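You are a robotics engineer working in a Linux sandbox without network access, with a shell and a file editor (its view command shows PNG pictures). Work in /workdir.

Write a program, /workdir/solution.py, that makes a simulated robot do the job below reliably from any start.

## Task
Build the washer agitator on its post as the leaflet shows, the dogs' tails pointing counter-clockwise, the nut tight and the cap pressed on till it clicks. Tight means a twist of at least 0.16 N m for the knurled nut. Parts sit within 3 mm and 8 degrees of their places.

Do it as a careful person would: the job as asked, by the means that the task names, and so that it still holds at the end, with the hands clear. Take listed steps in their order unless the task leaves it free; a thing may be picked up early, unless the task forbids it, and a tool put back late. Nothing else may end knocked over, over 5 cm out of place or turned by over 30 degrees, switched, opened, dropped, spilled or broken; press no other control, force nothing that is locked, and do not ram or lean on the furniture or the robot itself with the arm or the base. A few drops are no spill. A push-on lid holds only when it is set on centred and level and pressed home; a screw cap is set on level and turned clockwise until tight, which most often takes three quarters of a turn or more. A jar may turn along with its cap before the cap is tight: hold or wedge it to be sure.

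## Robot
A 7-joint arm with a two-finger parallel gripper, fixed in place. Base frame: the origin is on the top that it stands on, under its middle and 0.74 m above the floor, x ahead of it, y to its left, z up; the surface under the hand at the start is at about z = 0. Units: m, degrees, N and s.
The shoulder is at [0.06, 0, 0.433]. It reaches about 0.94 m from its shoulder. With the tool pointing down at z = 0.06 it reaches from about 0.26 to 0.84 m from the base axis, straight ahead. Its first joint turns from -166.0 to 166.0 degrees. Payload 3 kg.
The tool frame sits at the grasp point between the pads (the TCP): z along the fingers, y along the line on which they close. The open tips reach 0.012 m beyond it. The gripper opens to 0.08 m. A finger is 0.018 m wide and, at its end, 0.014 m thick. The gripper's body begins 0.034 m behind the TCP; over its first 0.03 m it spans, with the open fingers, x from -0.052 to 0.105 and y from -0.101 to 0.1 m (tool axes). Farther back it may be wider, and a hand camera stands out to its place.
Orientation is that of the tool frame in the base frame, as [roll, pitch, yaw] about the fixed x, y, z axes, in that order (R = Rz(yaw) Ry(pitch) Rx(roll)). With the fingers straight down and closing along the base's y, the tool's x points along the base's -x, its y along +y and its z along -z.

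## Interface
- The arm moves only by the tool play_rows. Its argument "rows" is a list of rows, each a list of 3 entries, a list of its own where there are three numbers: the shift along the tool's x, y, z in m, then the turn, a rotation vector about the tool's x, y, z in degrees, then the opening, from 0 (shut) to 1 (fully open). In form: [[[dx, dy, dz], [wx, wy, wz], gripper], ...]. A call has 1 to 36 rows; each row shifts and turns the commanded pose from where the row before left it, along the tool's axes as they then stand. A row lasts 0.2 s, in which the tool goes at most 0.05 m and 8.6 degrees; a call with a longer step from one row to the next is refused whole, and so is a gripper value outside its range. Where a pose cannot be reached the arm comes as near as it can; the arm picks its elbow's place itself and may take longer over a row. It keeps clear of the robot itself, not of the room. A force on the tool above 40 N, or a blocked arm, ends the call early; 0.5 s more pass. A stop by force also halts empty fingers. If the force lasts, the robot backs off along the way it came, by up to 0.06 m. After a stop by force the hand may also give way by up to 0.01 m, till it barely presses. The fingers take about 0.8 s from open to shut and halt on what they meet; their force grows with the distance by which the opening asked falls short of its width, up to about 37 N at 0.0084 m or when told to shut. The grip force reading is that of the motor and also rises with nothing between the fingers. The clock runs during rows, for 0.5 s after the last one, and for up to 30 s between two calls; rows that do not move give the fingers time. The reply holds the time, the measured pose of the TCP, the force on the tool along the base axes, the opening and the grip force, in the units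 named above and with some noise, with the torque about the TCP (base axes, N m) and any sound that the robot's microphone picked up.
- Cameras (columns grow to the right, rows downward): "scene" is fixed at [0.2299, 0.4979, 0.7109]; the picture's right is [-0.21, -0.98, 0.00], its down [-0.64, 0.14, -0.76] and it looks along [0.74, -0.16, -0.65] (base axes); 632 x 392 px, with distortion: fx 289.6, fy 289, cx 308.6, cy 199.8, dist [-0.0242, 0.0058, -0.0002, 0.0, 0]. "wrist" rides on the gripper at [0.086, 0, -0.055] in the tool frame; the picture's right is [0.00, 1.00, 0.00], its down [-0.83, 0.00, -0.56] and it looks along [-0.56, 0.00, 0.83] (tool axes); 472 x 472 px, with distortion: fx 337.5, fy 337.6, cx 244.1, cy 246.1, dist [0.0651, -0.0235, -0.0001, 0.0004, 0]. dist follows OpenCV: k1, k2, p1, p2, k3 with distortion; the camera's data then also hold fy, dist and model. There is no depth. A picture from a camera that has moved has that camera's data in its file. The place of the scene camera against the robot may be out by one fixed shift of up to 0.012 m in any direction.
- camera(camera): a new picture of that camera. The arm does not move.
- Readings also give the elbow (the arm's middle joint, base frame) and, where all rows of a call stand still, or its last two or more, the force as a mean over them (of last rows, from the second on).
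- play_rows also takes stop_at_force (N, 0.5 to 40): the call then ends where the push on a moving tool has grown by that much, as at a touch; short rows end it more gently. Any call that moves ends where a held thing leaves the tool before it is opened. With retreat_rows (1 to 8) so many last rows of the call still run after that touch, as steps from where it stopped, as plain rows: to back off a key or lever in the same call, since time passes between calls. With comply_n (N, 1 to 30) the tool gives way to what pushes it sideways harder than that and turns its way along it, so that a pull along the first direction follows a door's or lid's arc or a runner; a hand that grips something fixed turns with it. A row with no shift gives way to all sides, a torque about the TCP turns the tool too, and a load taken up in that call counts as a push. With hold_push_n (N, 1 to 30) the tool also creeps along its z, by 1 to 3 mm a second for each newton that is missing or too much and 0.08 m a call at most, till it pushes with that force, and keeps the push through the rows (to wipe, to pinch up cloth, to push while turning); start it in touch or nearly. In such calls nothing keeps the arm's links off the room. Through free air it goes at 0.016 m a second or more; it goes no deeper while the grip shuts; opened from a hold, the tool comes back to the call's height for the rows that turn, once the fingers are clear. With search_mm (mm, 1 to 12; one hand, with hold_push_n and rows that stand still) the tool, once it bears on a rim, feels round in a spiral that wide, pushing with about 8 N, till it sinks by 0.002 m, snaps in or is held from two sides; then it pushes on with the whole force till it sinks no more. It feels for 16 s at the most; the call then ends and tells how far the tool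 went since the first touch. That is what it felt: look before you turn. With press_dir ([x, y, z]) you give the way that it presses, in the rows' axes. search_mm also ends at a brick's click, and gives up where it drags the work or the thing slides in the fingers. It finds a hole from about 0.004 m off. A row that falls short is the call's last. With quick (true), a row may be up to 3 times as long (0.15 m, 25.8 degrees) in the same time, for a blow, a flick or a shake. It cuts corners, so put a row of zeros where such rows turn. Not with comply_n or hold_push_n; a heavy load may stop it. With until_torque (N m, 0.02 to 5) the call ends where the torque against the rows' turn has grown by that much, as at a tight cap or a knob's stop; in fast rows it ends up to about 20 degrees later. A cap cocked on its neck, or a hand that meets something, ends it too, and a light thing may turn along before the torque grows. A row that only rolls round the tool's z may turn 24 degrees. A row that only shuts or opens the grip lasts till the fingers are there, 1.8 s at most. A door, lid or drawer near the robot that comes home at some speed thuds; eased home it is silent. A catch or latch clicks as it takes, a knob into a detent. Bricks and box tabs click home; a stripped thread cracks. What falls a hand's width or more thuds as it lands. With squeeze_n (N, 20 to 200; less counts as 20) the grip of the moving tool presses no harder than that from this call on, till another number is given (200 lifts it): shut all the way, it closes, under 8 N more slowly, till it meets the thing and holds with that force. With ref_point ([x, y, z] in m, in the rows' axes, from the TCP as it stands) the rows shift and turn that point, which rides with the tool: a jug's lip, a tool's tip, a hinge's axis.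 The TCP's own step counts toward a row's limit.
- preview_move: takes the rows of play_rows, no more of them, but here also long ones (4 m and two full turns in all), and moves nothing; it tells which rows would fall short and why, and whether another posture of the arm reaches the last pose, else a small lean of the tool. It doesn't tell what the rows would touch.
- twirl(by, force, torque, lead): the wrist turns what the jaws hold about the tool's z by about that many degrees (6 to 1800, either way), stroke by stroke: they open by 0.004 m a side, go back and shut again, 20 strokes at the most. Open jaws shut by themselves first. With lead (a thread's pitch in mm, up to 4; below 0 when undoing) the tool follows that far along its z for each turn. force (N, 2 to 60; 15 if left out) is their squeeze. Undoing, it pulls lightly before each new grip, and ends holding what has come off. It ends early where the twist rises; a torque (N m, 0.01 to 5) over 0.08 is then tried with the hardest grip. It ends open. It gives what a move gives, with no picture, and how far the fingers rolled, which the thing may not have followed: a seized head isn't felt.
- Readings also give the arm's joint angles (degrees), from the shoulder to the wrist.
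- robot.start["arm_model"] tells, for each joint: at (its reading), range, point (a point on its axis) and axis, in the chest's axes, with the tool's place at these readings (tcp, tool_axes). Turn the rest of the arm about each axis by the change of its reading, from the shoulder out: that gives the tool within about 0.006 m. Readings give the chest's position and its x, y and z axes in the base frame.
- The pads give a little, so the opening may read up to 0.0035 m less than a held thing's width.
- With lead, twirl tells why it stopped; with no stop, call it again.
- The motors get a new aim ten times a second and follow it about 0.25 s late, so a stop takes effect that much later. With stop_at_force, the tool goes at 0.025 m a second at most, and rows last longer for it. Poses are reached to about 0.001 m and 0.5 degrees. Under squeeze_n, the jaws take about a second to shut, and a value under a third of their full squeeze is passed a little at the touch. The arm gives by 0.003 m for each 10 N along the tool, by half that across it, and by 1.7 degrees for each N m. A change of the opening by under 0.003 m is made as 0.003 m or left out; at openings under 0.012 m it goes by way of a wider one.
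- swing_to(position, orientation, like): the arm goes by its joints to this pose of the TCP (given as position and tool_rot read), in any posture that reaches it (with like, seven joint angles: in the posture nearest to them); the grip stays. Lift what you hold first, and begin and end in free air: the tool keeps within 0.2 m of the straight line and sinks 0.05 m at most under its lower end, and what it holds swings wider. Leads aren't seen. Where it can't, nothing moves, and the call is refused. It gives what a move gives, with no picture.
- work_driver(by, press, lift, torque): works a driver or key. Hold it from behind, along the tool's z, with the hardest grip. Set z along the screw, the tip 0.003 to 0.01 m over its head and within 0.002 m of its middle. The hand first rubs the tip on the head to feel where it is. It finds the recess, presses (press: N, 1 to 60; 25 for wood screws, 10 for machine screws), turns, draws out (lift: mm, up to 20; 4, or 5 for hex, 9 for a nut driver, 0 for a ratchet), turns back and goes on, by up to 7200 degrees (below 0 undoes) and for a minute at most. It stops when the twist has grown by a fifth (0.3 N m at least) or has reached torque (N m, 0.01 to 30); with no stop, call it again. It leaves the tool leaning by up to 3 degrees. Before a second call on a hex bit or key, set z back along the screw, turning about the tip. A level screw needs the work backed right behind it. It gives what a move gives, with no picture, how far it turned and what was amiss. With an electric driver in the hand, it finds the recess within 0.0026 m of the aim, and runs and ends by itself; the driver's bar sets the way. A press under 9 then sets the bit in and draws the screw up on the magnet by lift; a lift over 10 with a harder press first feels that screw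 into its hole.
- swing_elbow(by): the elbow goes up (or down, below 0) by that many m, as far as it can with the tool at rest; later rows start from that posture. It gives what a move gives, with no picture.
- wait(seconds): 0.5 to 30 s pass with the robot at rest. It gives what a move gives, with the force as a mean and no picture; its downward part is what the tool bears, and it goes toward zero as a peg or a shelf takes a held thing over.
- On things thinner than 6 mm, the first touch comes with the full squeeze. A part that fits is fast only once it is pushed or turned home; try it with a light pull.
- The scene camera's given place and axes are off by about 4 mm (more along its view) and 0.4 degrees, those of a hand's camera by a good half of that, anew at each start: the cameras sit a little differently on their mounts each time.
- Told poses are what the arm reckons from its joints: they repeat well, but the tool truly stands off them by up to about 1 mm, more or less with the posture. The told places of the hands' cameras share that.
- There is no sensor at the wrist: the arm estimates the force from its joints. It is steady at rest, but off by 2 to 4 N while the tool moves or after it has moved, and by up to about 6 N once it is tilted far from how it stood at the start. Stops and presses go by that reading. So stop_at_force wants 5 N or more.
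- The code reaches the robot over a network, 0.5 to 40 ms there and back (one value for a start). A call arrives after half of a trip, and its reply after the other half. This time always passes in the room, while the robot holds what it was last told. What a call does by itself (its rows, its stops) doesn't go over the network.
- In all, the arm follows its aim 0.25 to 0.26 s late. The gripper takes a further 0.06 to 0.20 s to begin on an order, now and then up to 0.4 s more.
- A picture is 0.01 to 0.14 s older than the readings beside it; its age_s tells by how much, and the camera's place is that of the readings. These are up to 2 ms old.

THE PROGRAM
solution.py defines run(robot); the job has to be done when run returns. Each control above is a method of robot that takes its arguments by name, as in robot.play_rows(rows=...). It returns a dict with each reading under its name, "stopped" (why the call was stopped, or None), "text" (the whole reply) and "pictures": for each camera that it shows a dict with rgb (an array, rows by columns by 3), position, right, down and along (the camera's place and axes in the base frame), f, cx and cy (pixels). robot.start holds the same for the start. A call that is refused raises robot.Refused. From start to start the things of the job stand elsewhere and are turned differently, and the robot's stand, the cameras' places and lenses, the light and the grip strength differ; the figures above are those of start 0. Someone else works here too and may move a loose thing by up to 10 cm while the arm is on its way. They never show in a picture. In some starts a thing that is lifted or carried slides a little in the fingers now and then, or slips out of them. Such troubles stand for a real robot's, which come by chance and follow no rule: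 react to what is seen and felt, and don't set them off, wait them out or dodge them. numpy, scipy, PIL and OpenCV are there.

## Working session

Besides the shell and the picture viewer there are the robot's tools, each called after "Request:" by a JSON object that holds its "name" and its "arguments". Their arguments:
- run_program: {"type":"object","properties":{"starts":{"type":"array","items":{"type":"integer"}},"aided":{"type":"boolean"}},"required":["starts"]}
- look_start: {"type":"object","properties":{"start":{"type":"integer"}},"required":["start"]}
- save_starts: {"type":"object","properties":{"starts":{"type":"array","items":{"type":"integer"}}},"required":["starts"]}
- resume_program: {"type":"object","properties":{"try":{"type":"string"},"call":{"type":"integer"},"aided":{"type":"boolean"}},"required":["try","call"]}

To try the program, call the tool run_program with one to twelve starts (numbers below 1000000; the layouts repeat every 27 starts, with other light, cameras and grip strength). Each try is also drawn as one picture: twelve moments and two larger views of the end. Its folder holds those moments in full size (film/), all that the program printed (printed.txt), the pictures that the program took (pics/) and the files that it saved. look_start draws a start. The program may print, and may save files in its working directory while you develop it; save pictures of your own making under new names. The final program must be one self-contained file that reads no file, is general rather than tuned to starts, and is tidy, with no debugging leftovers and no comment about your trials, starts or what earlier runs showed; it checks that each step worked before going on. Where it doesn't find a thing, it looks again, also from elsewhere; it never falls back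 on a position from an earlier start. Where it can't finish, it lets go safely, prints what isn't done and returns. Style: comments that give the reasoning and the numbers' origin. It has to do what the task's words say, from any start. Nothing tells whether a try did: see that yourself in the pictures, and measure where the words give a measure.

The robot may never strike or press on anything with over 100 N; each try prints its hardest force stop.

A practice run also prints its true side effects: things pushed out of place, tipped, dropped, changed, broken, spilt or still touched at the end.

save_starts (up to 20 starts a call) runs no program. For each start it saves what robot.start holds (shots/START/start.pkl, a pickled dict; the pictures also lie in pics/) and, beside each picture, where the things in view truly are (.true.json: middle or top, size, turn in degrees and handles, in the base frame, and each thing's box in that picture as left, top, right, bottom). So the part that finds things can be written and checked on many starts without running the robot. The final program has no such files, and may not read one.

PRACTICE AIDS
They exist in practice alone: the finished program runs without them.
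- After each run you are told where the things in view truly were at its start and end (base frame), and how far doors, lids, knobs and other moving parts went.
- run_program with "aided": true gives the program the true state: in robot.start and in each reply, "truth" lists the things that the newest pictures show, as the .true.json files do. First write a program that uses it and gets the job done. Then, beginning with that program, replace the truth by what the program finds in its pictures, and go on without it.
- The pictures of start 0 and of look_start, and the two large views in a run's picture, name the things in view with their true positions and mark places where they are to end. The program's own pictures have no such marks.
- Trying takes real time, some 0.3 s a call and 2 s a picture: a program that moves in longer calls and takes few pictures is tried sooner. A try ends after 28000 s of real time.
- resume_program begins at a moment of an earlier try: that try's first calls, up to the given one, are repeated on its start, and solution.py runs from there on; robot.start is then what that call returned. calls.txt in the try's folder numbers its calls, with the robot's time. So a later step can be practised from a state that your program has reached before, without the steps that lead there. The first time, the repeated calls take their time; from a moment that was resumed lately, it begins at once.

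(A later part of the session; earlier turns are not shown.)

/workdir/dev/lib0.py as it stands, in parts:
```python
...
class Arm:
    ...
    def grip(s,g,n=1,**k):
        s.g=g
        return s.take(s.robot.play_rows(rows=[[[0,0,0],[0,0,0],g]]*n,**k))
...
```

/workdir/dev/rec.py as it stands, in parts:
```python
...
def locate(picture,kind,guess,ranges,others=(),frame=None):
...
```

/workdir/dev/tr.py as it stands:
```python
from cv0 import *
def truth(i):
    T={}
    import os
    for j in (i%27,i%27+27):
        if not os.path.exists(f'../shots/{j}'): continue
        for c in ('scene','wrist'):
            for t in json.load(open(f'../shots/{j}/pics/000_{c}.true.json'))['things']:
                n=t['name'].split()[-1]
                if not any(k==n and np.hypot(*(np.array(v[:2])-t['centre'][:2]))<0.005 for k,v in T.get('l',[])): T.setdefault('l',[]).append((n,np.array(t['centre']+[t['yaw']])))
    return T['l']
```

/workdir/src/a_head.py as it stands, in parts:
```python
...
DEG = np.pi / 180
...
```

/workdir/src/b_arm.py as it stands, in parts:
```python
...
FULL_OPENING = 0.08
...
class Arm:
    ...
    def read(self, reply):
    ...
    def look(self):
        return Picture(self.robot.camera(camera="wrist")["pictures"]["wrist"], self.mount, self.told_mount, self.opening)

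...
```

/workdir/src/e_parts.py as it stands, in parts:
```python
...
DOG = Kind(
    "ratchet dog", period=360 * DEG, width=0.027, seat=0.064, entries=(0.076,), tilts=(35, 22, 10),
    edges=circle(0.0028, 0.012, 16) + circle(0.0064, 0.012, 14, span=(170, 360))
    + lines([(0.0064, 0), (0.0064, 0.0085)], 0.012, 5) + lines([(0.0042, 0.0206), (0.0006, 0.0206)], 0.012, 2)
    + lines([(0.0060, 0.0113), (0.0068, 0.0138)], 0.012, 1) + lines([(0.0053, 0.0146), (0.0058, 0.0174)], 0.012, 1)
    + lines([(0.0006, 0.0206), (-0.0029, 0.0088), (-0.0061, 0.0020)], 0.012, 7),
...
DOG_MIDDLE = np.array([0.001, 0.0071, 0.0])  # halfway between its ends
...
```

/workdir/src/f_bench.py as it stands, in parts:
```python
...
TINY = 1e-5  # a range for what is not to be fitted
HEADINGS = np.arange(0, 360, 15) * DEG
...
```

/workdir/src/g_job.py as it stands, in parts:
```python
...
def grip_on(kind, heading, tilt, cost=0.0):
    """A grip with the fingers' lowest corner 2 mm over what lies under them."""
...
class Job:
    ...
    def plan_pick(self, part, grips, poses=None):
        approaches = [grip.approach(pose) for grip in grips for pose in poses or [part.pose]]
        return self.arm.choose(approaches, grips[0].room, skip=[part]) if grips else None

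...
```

```bash
cd /workdir; cat src/f_bench.py src/g_job.py
```

```text
# ---------------------------------------------------------------------------------------------
# The bench: where the base, the leaflet and the parts are
# ---------------------------------------------------------------------------------------------

TINY = 1e-5  # a range for what is not to be fitted
HEADINGS = np.arange(0, 360, 15) * DEG


def table_map(pictures, name, places):
    """For places on the table, the largest share of a colour class in any picture."""
    return np.max([picture.sample(picture.usable * picture.classes[name], places) for picture in pictures], axis=0)


class Bench:
    """What has been seen on the table. The arm's Room is kept in step with it."""

    def __init__(self, arm):
        self.arm = arm
        self.base = None
        self.loose = []  # parts that lie on the table
        self.stack = []  # parts that are in their places
        self.survey_pictures = []

    def put(self, thing, pose=None):
        thing.pose = pose or thing.pose
        self.arm.room.clouds[thing] = thing.cloud()

    def forget(self, thing):
        self.arm.room.clouds.pop(thing, None)
        if thing in self.loose:
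            self.loose.remove(thing)

    def go(self, poses, costs=None):
        """Goes to the best of these poses."""
        arm = self.arm
        costs = np.zeros(len(poses)) if costs is None else costs
        approach = arm.choose([Approach([pose], cost) for pose, cost in zip(poses, costs)], FULL_OPENING)
        if approach is None:
            raise Trouble("the arm has no clear pose to look from")
        arm.travel(approach)
        return approach

    def look_at(self, place, distance, headings=HEADINGS[::2], tilts=(34, 20, 5)):
        """A picture with the place in its middle. At a tilt of 34 degrees the camera looks straight down."""
        poses, costs = [], []
        for heading, tilt in itertools.product(headings, tilts):
            camera = Pose(np.zeros(3), hand_axes(heading, tilt * DEG)) * self.arm.mount
            poses.append(Pose(place - distance * camera.R[:, 2] - camera.p, hand_axes(heading, tilt * DEG)))
            costs.append(abs(tilts[0] - tilt) / 30)
        self.go(poses, costs)
        return self.arm.look()

    def look_around(self, place):
        """Six pictures from high over a place. Only the last joint turns, so the arm stays off the wall."""
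        arm = self.arm
        toward_robot = arm.kinematics.azimuth(place) + np.pi
        hub = self.go([Pose(place * [1, 1, 0] + UP * 0.40, hand_axes(toward_robot, 0))])
        arm.hub = (hub.poses[0], hub.joints)
        pictures = []
        for roll in np.linspace(105, -195, 6) * DEG:
            arm.swing(Pose(hub.poses[0].p, hand_axes(toward_robot - roll, 0)), np.append(hub.joints[:6], roll))
            pictures.append(arm.look())
        return pictures

    def survey(self):
        self.find_base()
        self.find_leaflet()
        self.find_parts()
        self.calibrate()
        self.find_parts()

    def find_base(self):
        arm, start = self.arm, self.arm.robot.start["pictures"]
        pictures = [Picture(start["scene"]), Picture(start["wrist"], arm.mount, arm.told_mount, arm.opening)]
        tried = []
        for _ in range(4):
            places, score = score_map(pictures, BASE.looks, (0.3, 0), 0.75)
            reach = np.linalg.norm(places - arm.kinematics.shoulder * [1, 1, 0], axis=-1)
            score *= (reach > 0.25) & (reach < 0.7) & (places[..., 0] > 0)
            for place in tried:
                score *= np.linalg.norm(places - place, axis=-1) > 0.08
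            peaks = [place for value, place in best_places(places, score, 1, 0.1) if value > 0.1]
            tried.append(peaks[0] if peaks else arm.pose.p * [1, 1, 0])
            self.survey_pictures = self.look_around(tried[-1])
            pictures += self.survey_pictures
            for _, place in best_places(*score_map(self.survey_pictures, BASE.looks, tried[-1], 0.1), 1, 0.1):
                pose, match = max((locate(picture, BASE, Pose.upright(place), (0.012, 0.012, 0.002, TINY, TINY, 46 * DEG))
                                   for picture in self.survey_pictures[::2]), key=lambda found: found[1])
                if match > 0.4:
                    self.base = Thing(BASE, pose.at_height(0))
                    self.put(self.base)
                    return
        raise Trouble("the base was not found")

    def find_leaflet(self):
        """The leaflet's foot is a straight border, 0.42 m long, between the table and white paper. It
        stands about square to the base's plate and faces it; it leans back toward the wall."""
        base, room, cell = self.base.pose, self.arm.room, 0.005
        best = (0.0, None, None)
        for side, skew in itertools.product(range(4), np.arange(-15, 16, 3) * DEG):
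            frame = Pose.upright(base.p, base.yaw + side * 90 * DEG + skew)
            places = frame(table_grid((0.45, 0), 0.45, cell))
            white, table = (table_map(self.survey_pictures, name, places) for name in ("white", "table"))
            paper, front = (cv2.blur(image, (5, round(0.42 / cell))) for image in (white * (1 - table), table))
            score = np.roll(paper, -3, axis=1) * np.roll(front, 3, axis=1)
            score[:, :round(0.12 / cell)] = 0  # the base's own plate
            top = np.unravel_index(np.argmax(score), score.shape)
            if score[top] > best[0]:
                best = (score[top], Pose(places[top], frame.R), level(base.yaw + side * 90 * DEG))
        score, foot, away = best
        self.debug = score, foot
        if score < 0.25:
            raise Trouble("the leaflet was not found")
        room.clouds["leaflet"] = foot(sheet_points((-0.005, -0.225, 0), (0.193, 0, 0.270), (0, 0.45, 0), 0.012))
        room.wall = (foot.p + 0.27 * away, -away)
        room.floor = 0.0

    def find_parts(self):
        """The best places in the survey's pictures for the parts that are not yet in their places."""
        kin, base = self.arm.kinematics, self.base.pose
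        for thing in list(self.loose):
            self.forget(thing)
        candidates, wanted = [], list(STEPS[len(self.stack):])
        for kind in dict.fromkeys(wanted):
            places, score = score_map(self.survey_pictures, kind.looks, base.p, 0.58)
            score *= np.linalg.norm(places - kin.shoulder * [1, 1, 0], axis=-1) < 0.95
            score *= np.abs(base.inverse()(places)[..., :2]).max(axis=-1) > 0.06
            candidates += [(value, kind, place) for value, place in best_places(places, score, wanted.count(kind) + 2, 0.03)]
        self.debug = candidates
        for value, kind, place in sorted(candidates, key=lambda candidate: -candidate[0]):
            taken = any(level_distance(place, thing.pose.p) < 0.6 * (kind.radius + thing.kind.radius) for thing in self.loose)
            if value > 0.05 and kind in wanted and not taken:
                wanted.remove(kind)
                self.loose.append(Thing(kind, Pose.upright(place)))
                self.put(self.loose[-1])

    def free_spots(self, part):
        """Places on the table with room round them, at an easy distance for the arm; the best first."""
        cell, kin = 0.01, self.arm.kinematics
        places = table_grid(self.base.pose.p, 0.45, cell)
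        bare = table_map(self.survey_pictures, "table", places) > 0.6
        to_edge = cv2.distanceTransform(bare.astype(np.uint8), cv2.DIST_L2, 5) * cell
        others = np.vstack([cloud for name, cloud in self.arm.room.clouds.items() if name is not part])
        to_others = cKDTree(others[:, :2]).query(places[..., :2])[0]
        reach = np.linalg.norm(places - kin.shoulder * [1, 1, 0], axis=-1)
        score = (1 + np.minimum(to_others, 0.13) - 0.3 * np.maximum(np.abs(reach - 0.56) - 0.1, 0)
                 - 0.03 * np.linalg.norm(places - part.pose.p, axis=-1))
        score *= (to_edge > part.kind.radius + 0.02) & (to_others > part.kind.radius + 0.03)
        spots = []
        while len(spots) < 4 and score.max() > 0:
            spots.append(places[np.unravel_index(np.argmax(score), score.shape)] + UP * self.base.pose.p[2])
            score *= np.linalg.norm(places - spots[-1], axis=-1) > 0.07
        return spots

    def calibrate(self):
        """The camera sits a few millimetres off its told place. The base, whose sizes are known, is seen
        from near and far and from several sides; that fixes both the camera's place and the base's."""
        arm, base = self.arm, self.base.pose
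        azimuth = arm.kinematics.azimuth(base.p)
        pictures = list(self.survey_pictures)
        for side, tilt in ((-90, 44), (180, 44), (180, 0), (90, 44)):
            headings = azimuth + (side + np.array([0, -20, 20])) * DEG
            pictures.append(self.look_at(base.p + UP * 0.05, 0.23, headings, (tilt,)))

        def poses_for(x):
            mount = arm.mount * Pose(x[:3], turn(x[3:6]))
            return [(picture.tool * mount, Pose.upright(base.p + x[6:9], base.yaw + x[9])) for picture in pictures]

        sigmas = [0.003, 0.003, 0.005] + [0.4 * DEG] * 3 + [0.005, 0.005, 0.001, 2 * DEG]
        x, match = fit_edges(pictures, BASE.edges, BASE.blockers, poses_for, sigmas, reaches=(12, 8, 5, 3, 2, 2))
        self.debug = x, match
        if match < 0.45:
            raise Trouble("the base's outline does not fit its pictures")
        for picture, (camera, _) in zip(pictures, poses_for(x)):
            picture.camera = camera
        self.put(self.base, poses_for(x)[0][1])
        arm.mount = arm.mount * Pose(x[:3], turn(x[3:6]))


# ---------------------------------------------------------------------------------------------
# The job
# ---------------------------------------------------------------------------------------------

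STAND_OFF = 0.07  # this far back along the fingers, a part lies in the middle of the hand camera's picture


@dataclass
class Grip:
    """A way to hold a part: the tool's pose in the part's frame, and the width between the pads."""
    tool: Pose
    width: float
    cost: float = 0.0

    @property
    def room(self):
        return min(self.width + 0.018, FULL_OPENING)

    def approach(self, pose, cost=0.0):
        return Approach([backed(pose * self.tool), pose * self.tool], self.cost + cost, label=(self, pose))


def grip_on(kind, heading, tilt, cost=0.0):
    """A grip with the fingers' lowest corner 2 mm over what lies under them."""
    corner = 0.009 * abs(np.sin(tilt)) + 0.012 * np.cos(tilt)
    middle, width = np.zeros(3), kind.width
    if kind is DOG and abs(np.cos(heading)) > 0.5:
        middle = DOG_MIDDLE
    elif kind is DOG:
        width = 0.0128  # across its round end
    elif kind in (RING, CAM, KEEPER):
        middle = -0.002 * level(heading)  # short of the bore, so that the hand's body passes the post with more room
    return Grip(Pose(middle + UP * (kind.finger_floor + 0.002 + corner), hand_axes(heading, tilt)), width, cost)


def backed(pose, by=STAND_OFF):
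    return pose.shifted(-by * pose.R[:, 2])


class Job:
    def __init__(self, robot):
        self.arm = Arm(robot)
        self.bench = Bench(self.arm)
        self.part = None  # the part in the hand
        self.held = None  # its pose in the tool frame

    def run(self):
        self.bench.survey()
        for kind in STEPS:
            self.install(kind)

    def install(self, kind):
        for _ in range(5):
            try:
                self.fetch(kind)
                self.set_on()
                return
            except Trouble as trouble:
                if self.part is not None:
                    raise
                self.recover()
        raise Trouble("too many tries")

    def recover(self):
        arm, bench = self.arm, self.bench
        arm.set_opening(max(arm.asked_opening, 0.045))
        arm.move(backed(arm.aim, 0.04), step=0.012)
        arm.set_opening(FULL_OPENING)
        bench.survey_pictures = bench.look_around(bench.base.pose.p)
        bench.find_parts()

    # Places

    def seats(self, kind):
        """The poses that a part of this kind may end in."""
        bench = self.bench
        if kind is DOG:
            cam = next(thing for thing in bench.stack if thing.kind is CAM)
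            pins = [cam.pose * Pose.upright([0, 0, 0], k * 90 * DEG) * Pose.upright(PIN) for k in range(4)]
            return [pin for pin in pins if all(level_distance(pin.p, thing.pose.p) > 0.01 for thing in bench.stack)]
        yaws = np.arange(4) * 90 * DEG if kind is CAM else HEADINGS
        return [bench.base.pose * Pose.upright(UP * kind.seat, yaw) for yaw in yaws]

    def plan_setting(self, kind, grip):
        """The best way to bring a part, gripped like this, over one of its seats and down onto it."""
        bench, approaches = self.bench, []
        for seat in self.seats(kind):
            over = seat.raised(0.025) if kind is DOG else seat.at_height(POST_TIP + 0.012)
            approaches.append(Approach([over * grip, seat * grip, backed(seat * grip)], label=seat))
        return self.arm.choose(approaches, kind.width + 0.008, skip=[bench.base, *bench.stack])

    # Picking

    def inspect(self, part):
        """Looks at a loose part from above and measures it."""
        bench, kind = self.bench, part.kind
        picture = bench.look_at(part.pose.p + UP * kind.height / 2, 0.26)
        _, place = best_places(*score_map([picture], kind.looks, part.pose.p, 0.03), 1, 0.03)[0]
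        centre = DOG_MIDDLE * 0.7 if kind is DOG else np.zeros(3)
        frame = Pose.upright(place + UP * bench.base.pose.p[2])
        pose, match = locate(picture, kind, frame.shifted(-centre), (0.007, 0.007, TINY, TINY, TINY, kind.period / 2 + TINY),
                             [bench.base], frame)
        if match < 0.3:
            raise Trouble(f"the {kind.name} is not where it was")
        bench.put(part, pose)

    def grips_for_setting(self, kind):
        """The grips with which a part of this kind can be brought to its place."""
        grips = [grip_on(kind, heading, tilt * DEG, 0.3 * rank) for rank, tilt in enumerate(kind.tilts)
                 for heading in ([np.pi] if kind is DOG else HEADINGS)]
        if kind is not DOG:
            return grips
        # A dog's grip has the camera toward the post, so the pin decides how the arm must stand.
        plans = [(grip, self.plan_setting(kind, grip.tool)) for grip in grips]
        return [Grip(grip.tool, grip.width, grip.cost + plan.cost) for grip, plan in plans if plan]

    def plan_pick(self, part, grips, poses=None):
        approaches = [grip.approach(pose) for grip in grips for pose in poses or [part.pose]]
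        return self.arm.choose(approaches, grips[0].room, skip=[part]) if grips else None

    def fetch(self, kind):
        bench = self.bench
        part = min((thing for thing in bench.loose if thing.kind is kind), key=lambda thing: level_distance(thing.pose.p, bench.base.pose.p))
        self.inspect(part)
        grips = self.grips_for_setting(kind)
        approach = self.plan_pick(part, grips)
        if approach is None or approach.cost > 6:
            self.relocate(part, grips)
            self.inspect(part)
            approach = self.plan_pick(part, grips)
        if approach is None:
            raise Trouble(f"there is no way to grip the {kind.name}")
        self.pick(part, approach)

    def relocate(self, part, final_grips):
        """Sets a part down in a free place, turned so that it can be taken with one of the final grips."""
        arm, bench, kind = self.arm, self.bench, part.kind
        headings = np.arange(4) * 90 * DEG if kind is DOG else HEADINGS
        pick = self.plan_pick(part, [grip_on(kind, heading, tilt * DEG) for heading in headings for tilt in (0, 20, 35, 48)])
        if pick is None:
            raise Trouble(f"there is no way to grip the {kind.name}")
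        grip, options = pick.label[0], []
        for spot in bench.free_spots(part):
            for yaw in HEADINGS[::2]:
                pose = Pose.upright(spot, yaw)
                down = self.plan_pick(part, [grip], [pose])
                again = down and (self.plan_pick(part, final_grips, [pose]) if kind is DOG else down)
                if again:
                    options.append((down.cost + again.cost, pose))
            if options:
                break
        if not options:
            raise Trouble(f"there is no free place for the {kind.name}")
        self.pick(part, pick)
        self.put_down(min(options, key=lambda option: option[0])[1])

    def put_down(self, pose):
        arm, bench, part = self.arm, self.bench, self.part
        tool = pose * self.held.inverse()
        approach = arm.choose([Approach([tool.raised(0.04), tool, backed(tool)])], arm.opening + 0.012)
        if approach is None:
            raise Trouble(f"there is no way to set the {part.kind.name} down")
        arm.travel(approach)
        self.measure_held(arm.look())
        arm.play(between(arm.aim, self.tool_for(pose.raised(-0.002)), 0.004), stop_at_force=5)
        self.let_go()
        bench.loose.append(part)
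        bench.put(part, pose)

    def let_go(self):
        arm = self.arm
        arm.set_opening(min(arm.opening + 0.010, FULL_OPENING))
        arm.load, self.part = (), None
        arm.move(backed(arm.aim), step=0.012)
        arm.set_opening(FULL_OPENING)

    def check_place(self, part):
        """Measures a loose part from close by; it may have been moved since it was last seen."""
        kind = part.kind
        pose, match = locate(self.arm.look(), kind, part.pose, (0.004, 0.004, TINY, TINY, TINY, 12 * DEG if kind.period else TINY), [self.bench.base])
        if match < 0.3:
            raise Trouble(f"the {kind.name} is not where it was")
        self.bench.put(part, pose)

    def pick(self, part, approach):
        arm, bench, kind, grip = self.arm, self.bench, part.kind, approach.label[0]
        arm.set_opening(grip.room)
        arm.travel(approach)
        self.check_place(part)
        arm.move(backed(part.pose * grip.tool), backed(part.pose * grip.tool, 0.035), step=0.015)
        arm.move(part.pose * grip.tool, step=0.005, stop_at_force=8)
        self.check_place(part)
        held = arm.pose.inverse() * part.pose
        arm.set_opening(0.0)
        if abs(arm.opening - grip.width) > 0.005:
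            raise Trouble(f"the fingers did not close on the {kind.name}")
        bench.forget(part)
        self.part, self.held = part, held
        arm.move(arm.aim.raised(0.012), backed(arm.aim.raised(0.012), 0.04), step=0.012)
        self.measure_held(arm.look())

    def measure_held(self, picture):
        """Finds the part in the hand again; it may have slid between the pads, or turned on them."""
        kind, tool = self.part.kind, picture.tool
        frame = Pose.upright(tool.p, heading_and_tilt(tool.R)[0])
        ranges = (0.004, 0.0025, 0.004, 1 * DEG, 6 * DEG, 8 * DEG if kind.period else TINY)
        pose, match = locate(picture, kind, tool * self.held, ranges, [self.bench.base, *self.bench.stack], frame)
        if match < 0.3:
            raise Trouble(f"the {kind.name} is not seen in the hand")
        self.part.pose, self.held = pose, tool.inverse() * pose
        self.arm.load = kind.cylinders(self.held)

    # Setting

    def line_up(self, seat):
        """Measures the part and what it goes onto in one picture, so that the camera's and the arm's own
        errors drop out. Gives the seat as it is seen from here."""
        bench, kind = self.bench, self.part.kind
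        picture = self.arm.look()
        self.measure_held(picture)
        support = next(thing for thing in bench.stack if thing.kind is CAM) if kind is DOG else bench.base
        others = [thing for thing in (bench.base, *bench.stack, self.part) if thing is not support]
        pose, match = locate(picture, support.kind, support.pose, (0.002, 0.002, 0.001, TINY, TINY, 3 * DEG), others)
        return pose * support.pose.inverse() * seat if match > 0.4 else seat

    def tool_for(self, pose):
        """The tool's pose that puts the held part at this pose; a round part may keep its turn."""
        if not self.part.kind.period:
            pose = Pose.upright(pose.p, (self.arm.aim * self.held).yaw)
        return pose * self.held.inverse()

    def set_on(self):
        arm, bench, part, kind = self.arm, self.bench, self.part, self.part.kind
        approach = self.plan_setting(kind, self.held.inverse())
        if approach is None:
            raise Trouble(f"there is no way to bring the {kind.name} to its place")
        arm.travel(approach)
        seat = self.line_up(approach.label)
        arm.move(self.tool_for(seat.at_height((arm.aim * self.held).p[2])))
        for entry in kind.entries:
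            arm.move(self.tool_for(seat.at_height(entry + 0.004)), step=0.005, stop_at_force=6)
            seat = self.line_up(approach.label)
            arm.move(self.tool_for(seat.at_height(entry + 0.004)))
        if kind is NUT:
            self.screw_nut(seat)
        else:
            stopped = arm.play(between(arm.aim, self.tool_for(seat.raised(-0.002)), 0.004), stop_at_force=6)
            if (arm.pose * self.held).p[2] > seat.p[2] + 0.002:
                arm.play([arm.aim] * 4, hold_push_n=10 if kind is not CAP else 25, search_mm=3, press_dir=(arm.aim.R.T @ -UP).tolist())
            self.line_up(approach.label)
        self.let_go()
        pose, match = locate(arm.look(), kind, seat if kind.period else Pose.upright(seat.p), (0.003, 0.003, 0.004, TINY, TINY, 12 * DEG if kind.period else TINY), [bench.base, *bench.stack])
        bench.stack.append(part)
        bench.put(part, pose.at_height(seat.p[2]))

    def screw_nut(self, seat):
        arm = self.arm
        arm.play(between(arm.aim, self.tool_for(seat.raised(0.005)), 0.003), stop_at_force=6)
        for _ in range(4):
            arm.read(arm.robot.twirl(by=1800, force=20, torque=0.25, lead=1.25))
            arm.aim = arm.pose
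            arm.look()
            if arm.reply["stopped"]:
                break


def run(robot):
    Job(robot).run()
```

```bash
cd /workdir; sed -n 140,225p runs/018_start1/notes.txt | cut -c1-220; cat dev/rec.py dev/build.sh dev/mod.py dev/rp.py dev/sh.py
```

```text
 L45 #119 et cam m0.74 p[540.9 28.8 60.9] yaw-0.2 lean0.0 d[0.2 -0.6 0.2] r[0.  0.  0.4]
  #120 play_ 1  t161.3 p[547.4 0.1 79.9] F[1.6, -0.9, -0.6] o35.5 g0.0  
  #121 play_ 8  t163.4 p[546.7 -10.5 149.3] F[1.4, -0.9, -0.8] o35.5 g0.1  
  #122 play_ 1  t164.5 p[546.7 -10.5 149.2] F[1.5, -0.9, -0.7] o80.1 g0.1  
 L46 #123 et dog m1.00 p[538.5 1.3 64.3] yaw-93.6 lean0.0 d[-0.1 -1.2 -0.5] r[ 0.   0.  -1.5]
install ratchet dog
inspect ratchet dog
  #124 play_ 4  t165.9 p[546.8 -10.5 180.4] F[2.4, -1.7, -1.9] o80.1 g0.0  
  #125 swing 0  t168.2 p[819.6 8.6 180.3] F[0.4, -1.8, -0.4] o80.1 g0.0 [-4, 52, 0, 82, 49, 41, 80] 
  #126 play_ 3  t169.3 p[819.5 9.0 166.2] F[2.3, 0.0, 1.5] o80.1 g0.1  
 L47 #127 et dog m1.00 p[835.5 40.2 0.7] yaw40.2 lean0.0 d[4.3 -0.6 0.0] r[ 0.   0.  40.2]
relocate ratchet dog 
pick ratchet dog 
  #128 play_ 1  t171.2 p[819.4 9.0 166.2] F[2.5, 0.1, 1.5] o30.8 g0.1  
  #129 swing 0  t176.3 p[819.7 58.5 82.7] F[0.9, -1.3, -1.6] o30.8 g0.0 [6, 64, 0, 73, -30, 35, -101] 
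 L48 #130 et dog m0.96 p[835.1 40.8 0.7] yaw40.3 lean0.0 d[0.1 0.7 0.0] r[ 0.  -0.   0.1]
  #131 play_ 6  t178.0 p[826.6 50.1 50.0] F[1.1, -1.2, -0.8] o30.8 g0.1  
  #132 play_ 9 {'stop_at_force': 8} t180.3 p[834.9 41.2 16.9] F[0.1, -1.7, 0.4] o30.8 g0.1  
 L49 #133 et dog m0.96 p[835.0 41.0 0.7] yaw39.9 lean0.0 d[0.0 0.2 0.0] r[ 0.  -0.  -0.4]
  #134 play_ 1  t181.5 p[834.9 41.2 16.9] F[0.3, -1.8, 0.4] o11.2 g39.0  
  #135 play_ 7  t183.4 p[826.2 51.6 66.5] F[2.3, -2.4, -1.8] o11.2 g38.8  
 L50 #136 et dog m0.91 p[825.8 51.0 50.6] yaw41.2 lean0.5 d[-0.8 0.6 0.5] r[ 0.  -0.3  1.4]
  #137 swing 0  t186.4 p[700.4 160.0 56.6] F[1.4, -1.2, -0.4] o11.2 g39.6 [15, 63, 0, 73, -5, 63, -11] 
 L51 #138 et dog m0.81 p[701.4 160.1 40.9] yaw-59.8 lean0.5 d[-0.2 0.0 -0.2] r[-0.  -0.6  0. ]
  #139 play_ 11 {'stop_at_force': 5} t189.5 p[699.8 159.7 16.7] F[1.9, -2.3, 0.5] o11.2 g38.9  stopped in row 11: TOUCH
  #140 play_ 1  t190.4 p[699.5 158.9 16.7] F[1.8, -0.5, -0.4] o21.3 g0.1  
  #141 play_ 8  t192.5 p[720.1 170.1 82.9] F[0.9, -0.6, -1.5] o21.3 g0.1  
  #142 play_ 1  t193.8 p[719.7 170.1 82.7] F[-0.5, 0.1, -2.0] o80.1 g0.1  
inspect ratchet dog
  #143 swing 0  t195.4 p[699.0 196.2 166.8] F[0.9, -0.3, -1.6] o80.1 g0.1 [24, 50, 0, 84, -34, 66, -46] 
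 L52 #144 et dog m0.96 p[699.9 159.7 0.7] yaw-58.2 lean0.0 d[-0.0 4.7 0.0] r[ -0.    0.  -58.2]
pick ratchet dog 
  #145 play_ 1  t196.7 p[699.0 196.4 166.7] F[1.3, -2.6, -1.5] o45.1 g0.0  
  #146 swing 0  t199.5 p[728.1 128.0 75.3] F[-0.1, 2.1, -1.2] o45.1 g0.1 [3, 65, 1, 70, 33, 68, 43] 
 L53 #147 et dog m1.00 p[700.5 158.8 0.7] yaw-58.6 lean0.0 d[1.0 0.0 0.0] r[ 0.   0.  -0.4]
  #148 play_ 6  t201.3 p[717.6 144.6 46.0] F[2.4, 0.2, 0.8] o45.1 g0.1  
  #149 play_ 10 {'stop_at_force': 8} t203.8 p[706.9 162.1 17.5] F[1.5, -1.7, 1.3] o45.1 g0.1  
 L54 #150 et dog m0.94 p[700.6 158.2 0.7] yaw-58.1 lean0.0 d[0.5 -0.3 0.0] r[ 0.  -0.   0.5]
  #151 play_ 1  t205.4 p[707.1 161.9 17.7] F[1.5, -0.6, -0.2] o25.5 g39.3  
  #152 play_ 7  t207.4 p[718.6 142.5 61.9] F[2.1, 0.9, -1.7] o25.5 g39.1  
 L55 #153 et dog m1.00 p[712.5 139.0 45.1] yaw-58.5 lean0.3 d[1.2 0.6 -0.1] r[ 0.  -0.2  0.1]
set_on
  #154 play_ 8  t209.8 p[719.2 141.9 180.0] F[0.3, -0.8, -0.8] o25.5 g38.9  
  #155 swing 0  t212.8 p[533.2 58.8 180.6] F[-0.8, -1.5, -2.7] o25.5 g38.9 [14, 21, 2, 132, -47, 49, -35] 
  #156 play_ 6  t214.5 p[533.0 58.6 106.3] F[1.9, -0.9, -1.4] o25.5 g39.1  
 L56 #157 et dog m0.82 p[540.7 56.6 89.2] yaw89.7 lean0.2 d[-0.0 -0.0 -0.1] r[ 0.  -0.   0.4]
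 L57 #157 et cam m0.79 p[539.9 29.9 60.9] yaw-0.8 lean0.0 d[-0.8 0.4 0.2] r[ 0.  -0.  -0.3]
  #158 play_ 3  t215.7 p[532.4 58.7 106.4] F[2.4, -0.7, -1.9] o25.3 g39.2  
  #159 play_ 4 {'stop_at_force': 6} t217.0 p[532.2 58.8 97.3] F[-0.3, -0.2, -0.5] o25.3 g38.8  
 L58 #160 et dog m0.81 p[539.7 56.6 80.3] yaw89.3 lean0.2 d[0.0 0.0 0.3] r[0.  0.2 0.1]
 L59 #160 et cam m0.83 p[539.6 29.8 60.8] yaw-1.3 lean0.0 d[-1.1 0.3 0.1] r[ 0.  -0.  -0.7]
  #161 play_ 3  t218.2 p[532.3 58.8 97.2] F[0.4, 0.7, -2.3] o25.3 g39.0  
  #162 play_ 5 {'stop_at_force': 6} t219.2 p[532.8 59.2 94.0] F[0.8, -0.9, -2.7] o25.3 g39.1  stopped in row 3: TOUCH
  #163 play_ 4 {'hold_push_n': 10, 'search_mm': 3} t226.6 p[532.2 61.7 81.5] F[1.9, -2.6, -0.8] o25.3 g38.5  the tool went since the first touch: [-0.0005, 0.0023, 0.0001] | stopped in row 4: it sank and bears again, or 
 L60 #164 et dog m0.95 p[539.4 59.2 65.4] yaw89.0 lean0.2 d[0.3 -0.1 0.6] r[ 0.   0.7 -0.7]
 L61 #164 et cam m0.67 p[539.6 30.6 60.8] yaw-0.1 lean0.0 d[-1.1 1.2 0.1] r[ 0.  -0.   0.5]
  #165 play_ 1  t227.5 p[532.1 61.7 81.4] F[2.0, -1.8, -2.1] o35.4 g0.1  
  #166 play_ 8  t229.7 p[532.9 102.0 138.6] F[0.0, -0.9, -4.3] o35.4 g0.0  
  #167 play_ 1  t231.2 p[533.1 102.3 138.5] F[-0.4, -1.2, -2.3] o79.6 g0.0  
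 L62 #168 et dog m0.96 p[539.4 59.0 65.4] yaw89.1 lean0.0 d[1.2 0.8 0.6] r[-0.   0.   0.4]
install ratchet dog
inspect ratchet dog
  #169 swing 0  t234.8 p[854.2 116.7 166.4] F[1.3, -2.0, -1.7] o79.6 g0.0 [6, 57, 0, 83, -28, 7, -146] 
 L63 #170 et dog m0.98 p[892.0 121.0 0.7] yaw137.8 lean0.0 d[10.8 12.4 0.0] r[  0.    0.  137.8]
relocate ratchet dog 
TROUBLE in relocate: there is no way to grip the ratchet dog
recover
  #171 play_ 1  t235.8 p[854.2 116.5 165.5] F[0.6, -1.2, -1.3] o79.6 g0.1  
  #172 play_ 6  t237.5 p[831.7 116.5 199.3] F[1.5, -0.8, -3.1] o79.6 g0.0  
  #173 play_ 1  t238.2 p[831.8 116.5 199.3] F[1.5, -0.7, -3.1] o79.6 g0.0  
  #174 swing 0  t242.4 p[540.8 29.1 400.1] F[2.0, -0.1, -1.3] o79.6 g0.0 [5, -9, -2, 134, 0, 55, 0] 
  #175 swing 0  t245.6 p[540.9 29.2 400.0] F[0.8, 0.7, -0.1] o79.6 g0.0 [3, -9, 1, 134, 0, 55, 105] 
  #177 swing 0  t247.7 p[540.7 29.3 399.9] F[1.0, -0.5, -1.7] o79.6 g0.1 [7, -9, -3, 134, 0, 55, 45] 
  #179 swing 0  t249.8 p[540.8 29.8 399.4] F[0.8, -1.2, -0.1] o79.6 g0.0 [6, -9, -2, 134, 0, 55, -15] 
  #181 swing 0  t251.9 p[540.9 29.7 399.5] F[1.0, 0.7, -0.8] o79.6 g0.0 [5, -9, -2, 134, 0, 55, -75] 
  #183 swing 0  t254.1 p[540.9 29.8 399.6] F[2.0, -0.8, -0.7] o79.6 g0.0 [4, -9, -1, 134, 0, 55, -135] 
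  #185 swing 0  t256.2 p[540.8 29.7 399.6] F[1.2, -0.9, -1.5] o79.6 g0.0 [4, -9, -1, 134, 0, 55, -195] 
inspect ratchet dog
  #187 swing 0  t261.4 p[854.2 117.1 165.9] F[1.2, -2.2, -0.6] o79.6 g0.1 [8, 57, -2, 83, -25, 7, -148] 
 L64 #188 et dog m0.91 p[891.6 121.0 0.7] yaw137.9 lean0.0 d[11.6 13.2 0.0] r[  0.    0.  137.9]
relocate ratchet dog 
TROUBLE in relocate: there is no way to grip the ratchet dog
recover
  #189 play_ 1  t262.3 p[854.1 116.9 166.0] F[1.2, -2.1, -0.5] o79.6 g0.0  
  #190 play_ 6  t264.1 p[831.4 117.1 199.7] F[3.9, -1.8, -4.1] o79.6 g0.1  
  #191 play_ 1  t264.8 p[831.4 117.1 199.6] F[3.9, -1.8, -4.2] o79.6 g0.0  


# ---- development wrapper: records every reply ----
import pickle, time, traceback, os
np.set_printoptions(precision=4,suppress=True,linewidth=170)
LOG=[]
def note(*a):
    LOG.append(' '.join(str(x) for x in a))
def mm(v,d=1): return '['+' '.join(f'{x*1000:.{d}f}' for x in v)+']'
STD=('t','position','tool_rot','wrist_force','ft_torque','opening','grasp_force','joint angles','elbow','chest position','chest axes','mean force',"joints allow a turn about the tool's z of")
class Recorder:
    def __init__(self,robot):
        self._r=robot; self.start=robot.start; self.Refused=robot.Refused; self.log=[('start',{},robot.start)]
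    def __getattr__(self,name):
        def call(**kw):
            try: r=getattr(self._r,name)(**kw)
            except self._r.Refused as e:
                self.log.append((name,kw,str(e))); note('REFUSED',name,e); raise
            self.log.append((name,kw,r))
            if name!='camera':
                extra=' | '.join(l for l in r['text'].split('\n') if l.split(':')[0] not in STD)
                note(f"  #{len(self.log)-1} {name[:5]} {len(kw.get('rows',[]))}",{k:v for k,v in kw.items() if k not in('rows','position','orientation','like','press_dir')} or '',
                     f"t{r.get('t')} p{mm(r['position'])} F{r['wrist_force']} o{r['opening']*1000:.1f} g{r['grasp_force']}", np.round(r['joint angles']).astype(int).tolist() if name=='swing_to' else '',extra.replace('the force on the tool changed by as much as was asked; the commanded pose now lies on the row\'s line, as far along as the tool got','TOUCH')[:400])
            return r
        return call
_locate=locate
SHOTS=[]
def locate(picture,kind,guess,ranges,others=(),frame=None):
    pose,match=_locate(picture,kind,guess,ranges,others,frame)
    f=frame or guess
    note(f" L{len(SHOTS)} #{len(REC.log)-1} {kind.name[-6:]} m{match:.2f} p{mm(pose.p)} yaw{pose.yaw/DEG:.1f} lean{pose.lean/DEG:.1f} d{mm((pose.p-guess.p)@f.R)} r{(turn_vector(pose.R@guess.R.T)@f.R/DEG).round(1)}")
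    sh=kind.edges[in_sight(picture,pose,kind.edges,[b for t in others for b in t.kind.blockers(t.pose)]+kind.blockers(pose))]
    im=cv2.resize(picture.rgb.astype(np.uint8),None,fx=2,fy=2,interpolation=cv2.INTER_CUBIC)
    if len(sh.points):
        px,n=pixels_and_normals(picture,pose,sh); off,w=nearest_edges(picture,px,n,2)
        for p,o,ww in zip(px,off,w):
            cv2.circle(im,tuple(np.round(((p+0.5)*2-0.5)*4).astype(int).tolist()),6,(0,255,0) if (abs(o)<1 and ww>0.1) else (255,0,0),-1,cv2.LINE_AA,2)
        c=(px.max(0)+px.min(0)); h=int(max(60,(px.max(0)-px.min(0)).max()*1.25))
        im=cv2.getRectSubPix(im,(2*h,2*h),(float(c[0]),float(c[1])))
    im=cv2.resize(im,(400,400),interpolation=cv2.INTER_AREA); cv2.putText(im,f'L{len(SHOTS)} #{len(REC.log)-1} {match:.2f}',(4,18),0,0.6,(255,0,255),2)
    SHOTS.append(cv2.imencode('.jpg',im[:,:,::-1],[1,92])[1])
    return pose,match
def traced(cls,name):
    f=getattr(cls,name)
    def g(self,*a,**k):
        note(f'{name}',*[getattr(x,'name',None) or getattr(getattr(x,'kind',None),'name','') for x in a])
        try: return f(self,*a,**k)
        except Trouble as e:
            note(f'TROUBLE in {name}: {e}'); raise
    setattr(cls,name,g)
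for _n in ('install','inspect','pick','set_on','screw_nut','relocate','recover','press_cap'):
    if 'Job' in globals() and hasattr(Job,_n): traced(Job,_n)
_run=run
def run(robot):
    r=Recorder(robot); globals()['REC']=r; t=time.time()
    try: _run(r)
    except Exception: print(traceback.format_exc()[-200:]); note('\n'.join(l for l in traceback.format_exc().split('\n') if not l.startswith('    ') and ' in g' not in l))
    finally:
        if not os.environ.get('REPLAY'): pickle.dump(r.log,open('log.pkl','wb'))
        pickle.dump(SHOTS,open('shots.pkl','wb')); open('notes.txt','w').write('\n'.join(LOG)+'\n')
        print('calls',len(r.log),'real',round(time.time()-t),'cpu',round(time.process_time()))
#!/bin/bash
# usage: build.sh [extra files] -> solution.py
cd /workdir; cat src/[a-y]_*.py "$@" > solution.py; python3 -m py_compile solution.py && wc -l solution.py
import glob,os
src=''.join(open(f).read() for f in sorted(glob.glob('/workdir/src/[a-y]_*.py')))
exec(compile(src,'all','exec'),globals())
import pickle,json
from cv0 import mont, loadpic, grid
from tr import truth
np.set_printoptions(precision=4,suppress=True,linewidth=170)
def told(p,R,pic):
    return Pose(np.array(p),R).inverse()*Picture(pic).camera
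def loadp(f,opening=0.08):
    d=pickle.load(open(f,'rb')); m=told(d['p'],d['R'],d['pic']); return Picture(d['pic'],m,m,opening)
def startpics(i):
    s=pickle.load(open(f'/workdir/shots/{i}/start.pkl','rb'))
    m=told(s['position'],Rotation.from_euler('xyz',s['tool_rot'],degrees=True).as_matrix(),s['pictures']['wrist'])
    return Picture(s['pictures']['scene']),Picture(s['pictures']['wrist'],m,m,0.08)
def overlay(picture,pose,edges,blockers,half=None,zoom=2,reach=2):
    sh=edges[in_sight(picture,pose,edges,blockers)]
    px,n=pixels_and_normals(picture,pose,sh); off,w=nearest_edges(picture,px,n,reach)
    im=cv2.resize(picture.rgb.astype(np.uint8),None,fx=zoom,fy=zoom,interpolation=cv2.INTER_CUBIC)
    for p,o,ww in zip(px,off,w):
        c=(0,255,0) if (abs(o)<1 and ww>0.1) else (255,0,0)
        cv2.circle(im,tuple(np.round(((p+0.5)*zoom-0.5)*4).astype(int).tolist()),4,c,-1,cv2.LINE_AA,2)
    if half:
        u,v=((px.max(0)+px.min(0))/2*zoom).astype(int) if len(px) else (236*zoom,236*zoom); h=int(half*zoom)
        im=cv2.copyMakeBorder(im,h,h,h,h,0)[v:v+2*h,u:u+2*h]
    return im
class Replay:
    class Refused(Exception): pass
    def __init__(self,run):
        d=sorted(glob.glob(f'/workdir/runs/{run}*'))[-1]; self.dir=d
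        self.log=pickle.load(open(d+'/log.pkl','rb')); self.start=self.log[0][2]; self.k=0
    def __getattr__(self,name):
        def call(**kw):
            self.k+=1; n,k0,r=self.log[self.k]
            if n!=name: raise RuntimeError(f'replay diverged at {self.k}: {name} vs {n}')
            if isinstance(r,str): raise self.Refused(r)
            return r
        return call
    def pics(self,mount=None):
        a=Arm(self); out=[]; op=0.08
        for k,(n,kw,r) in enumerate(self.log):
            if n=='camera': out.append((k,Picture(r['pictures']['wrist'],mount or a.told_mount,a.told_mount,op)))
            elif not isinstance(r,str): op=r['opening']
        return out
# replay a recorded run through the current sources: python3 rp.py RUN [patch.py]
import sys,os
os.environ['REPLAY']='1'
from mod import *
import mod
G=vars(mod)
if len(sys.argv)>2: exec(open(sys.argv[2]).read(),G)
exec(compile(open('/workdir/dev/rec.py').read(),'rec','exec'),G)
r=Replay(sys.argv[1]); os.makedirs('/workdir/tmp/rp',exist_ok=True); os.chdir('/workdir/tmp/rp')
G['run'](r)
import sys,glob,pickle,cv2
from cv0 import mont
d=sys.argv[1] if '/' in sys.argv[1] else sorted(glob.glob(f'/workdir/runs/{sys.argv[1]}*'))[-1]; S=pickle.load(open(d+'/shots.pkl','rb'))
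ks=[]
for a in sys.argv[2:]:
    ks+=list(range(int(a.split('-')[0]),int(a.split('-')[1])+1)) if '-' in a else [int(a)]
ims=[cv2.imdecode(S[k],1)[:,:,::-1] for k in ks if k<len(S)]
if len(ims)>8: ims=[cv2.resize(i,(300,300),interpolation=cv2.INTER_AREA) for i in ims]
mont(ims,min(len(ims),4 if len(ims)<=8 else 5),'/workdir/tmp/m.png')
```

```bash
cd /workdir; python3 - <<'E'
import re
p='src/g_job.py'; s=open(p).read()
s=s.replace('''    if kind is DOG and abs(np.cos(heading)) > 0.5:
        middle = DOG_MIDDLE
    elif kind is DOG:
        width = 0.0128  # across its round end
''','''    if kind is DOG and abs(np.cos(heading)) > 0.9:
        middle = DOG_MIDDLE
    elif kind is DOG:
        middle, width = DOG_MIDDLE / 2, 0.0128  # across; gripped askew, it turns square to the pads
''')
s=s.replace('''        headings = np.arange(4) * 90 * DEG if kind is DOG else HEADINGS
        pick = self.plan_pick(part, [grip_on(kind, heading, tilt * DEG) for heading in headings for tilt in (0, 20, 35, 48)])
''','''        headings = [(heading, 0) for heading in HEADINGS]
        if kind is DOG:
            headings = [(side + skew * DEG, abs(skew) / 10) for side in (0, np.pi) for skew in (0, -12, 12)]
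            headings += [(side + skew * DEG, abs(skew) / 20) for side in (-np.pi / 2, np.pi / 2) for skew in range(-45, 46, 15)]
        pick = self.plan_pick(part, [grip_on(kind, heading, tilt * DEG, cost) for heading, cost in headings for tilt in (0, 20, 35, 48)])
''')
s=s.replace('''        return min(self.width + 0.018, FULL_OPENING)''','''        return np.clip(self.width + 0.018, 0.04, FULL_OPENING)''')
s=s.replace('''        self.measure_held(arm.look())

    def measure_held(self, picture):''','''        self.measure_held(arm.look(), 50 * DEG if grip.width < kind.width else 8 * DEG)

    def measure_held(self, picture, twist=8 * DEG):''')
s=s.replace("6 * DEG, 8 * DEG if kind.period else TINY)\n        pose, match = locate(picture, kind, tool * self.held","6 * DEG, twist if kind.period else TINY)\n        pose, match = locate(picture, kind, tool * self.held")
open(p,'w').write(s)
E
dev/build.sh dev/rec.py; grep -n 'search_mm' runs/018_start1/notes.txt | cut -c1-330; cd dev; python3 -c "
from tr import truth
import collections
c=collections.Counter()
for i in range(27):
    t=truth(i)
    if i==0: print(t)
    for k in t: c[k if isinstance(k,str) else k['name']]+=1
print(c)" | cut -c1-2500
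```

```text
1334 solution.py
193:  #163 play_ 4 {'hold_push_n': 10, 'search_mm': 3} t226.6 p[532.2 61.7 81.5] F[1.9, -2.6, -0.8] o25.3 g38.5  the tool went since the first touch: [-0.0005, 0.0023, 0.0001] | stopped in row 4: it sank and bears again, or is held from two sides; the commanded pose is now the measured one
[('ring', array([ 4.16e-01,  2.57e-01,  5.00e-03, -1.15e+02])), ('cam', array([ 7.65e-01,  1.95e-01,  1.70e-02, -1.74e+02])), ('dog', array([ 6.71e-01,  2.51e-01,  6.00e-03, -1.78e+02])), ('dog', array([ 8.53e-01,  9.00e-02,  6.00e-03, -1.22e+02])), ('dog', array([ 6.4e-01, -4.5e-02,  6.0e-03, -2.3e+01])), ('dog', array([ 7.49e-01,  1.00e-03,  6.00e-03, -1.50e+02])), ('keeper', array([7.04e-01, 8.70e-02, 8.00e-03, 1.68e+02])), ('auger', array([ 4.98e-01, -9.00e-03,  4.10e-02, -8.10e+01])), ('nut', array([4.03e-01, 1.27e-01, 1.00e-02, 1.07e+02])), ('cap', array([ 5.83e-01,  2.81e-01,  1.60e-02, -1.00e+02])), ('leaflet', array([ 5.62e-01, -2.31e-01,  1.33e-01, -1.78e+02]))]Traceback (most recent call last):
  File "<string>", line 8, in <module>
    for k in t: c[k if isinstance(k,str) else k['name']]+=1
                                              ~^^^^^^^^
TypeError: tuple indices must be integers or slices, not str
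```

Request:
{"name": "run_program", "arguments": {"starts": [0,1], "aided": true}}

```text
start 0: the program ran to its end; ended at 532 s after 282 calls; force stops 0; side effects: none; picture: runs/019_start0/film.png
truly, at the start (base frame, m): bearing ring middle [0.416, 0.257, 0.005], turned -115.0 degrees; ratchet cam middle [0.765, 0.195, 0.017], turned -174.0 degrees; ratchet dog middle [0.671, 0.251, 0.006], turned -178.0 degrees; ratchet dog middle [0.853, 0.09, 0.006], turned -122.0 degrees; ratchet dog middle [0.64, -0.045, 0.006], turned -23.0 degrees; ratchet dog middle [0.749, 0.001, 0.006], turned -150.0 degrees; dog keeper middle [0.704, 0.087, 0.008], turned 168.0 degrees; spiral auger middle [0.498, -0.009, 0.041], turned -81.0 degrees; knurled nut middle [0.403, 0.127, 0.01], turned 107.0 degrees; agitator cap middle [0.583, 0.281, 0.016], turned -100.0 degrees; leaflet middle [0.562, -0.231, 0.133], turned -178.0 degrees
truly, at the end (base frame, m): spiral auger middle [0.538, 0.135, 0.091], turned -66.0 degrees; agitator cap middle [0.541, 0.13, 0.141], turned -115.0 degrees; leaflet middle [0.562, -0.231, 0.133], turned -178.0 degrees
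calls 283 real 306 cpu 20

start 1: the program ran to its end; ended at 598 s after 336 calls; force stops 1, the hardest at 40 N; side effects: none; picture: runs/019_start1/film.png
truly, at the start (base frame, m): bearing ring middle [0.779, 0.159, 0.005], turned 9.0 degrees; ratchet cam middle [0.505, 0.199, 0.017], turned -9.0 degrees; ratchet dog middle [0.887, 0.116, 0.006], turned 137.0 degrees; ratchet dog middle [0.728, 0.096, 0.006], turned -177.0 degrees; ratchet dog middle [0.831, 0.047, 0.006], turned 39.0 degrees; ratchet dog middle [0.725, -0.052, 0.006], turned -120.0 degrees; dog keeper middle [0.597, -0.145, 0.008], turned 66.0 degrees; spiral auger middle [0.378, 0.007, 0.041], turned -111.0 degrees; knurled nut middle [0.696, 0.0, 0.01], turned 126.0 degrees; agitator cap middle [0.38, 0.219, 0.016], turned -161.0 degrees; leaflet middle [0.565, -0.328, 0.133], turned -178.0 degrees
truly, at the end (base frame, m): spiral auger middle [0.542, 0.035, 0.091], turned -110.0 degrees; agitator cap middle [0.54, 0.029, 0.141], turned 138.0 degrees; leaflet middle [0.565, -0.328, 0.133], turned -178.0 degrees
calls 337 real 346 cpu 26
```

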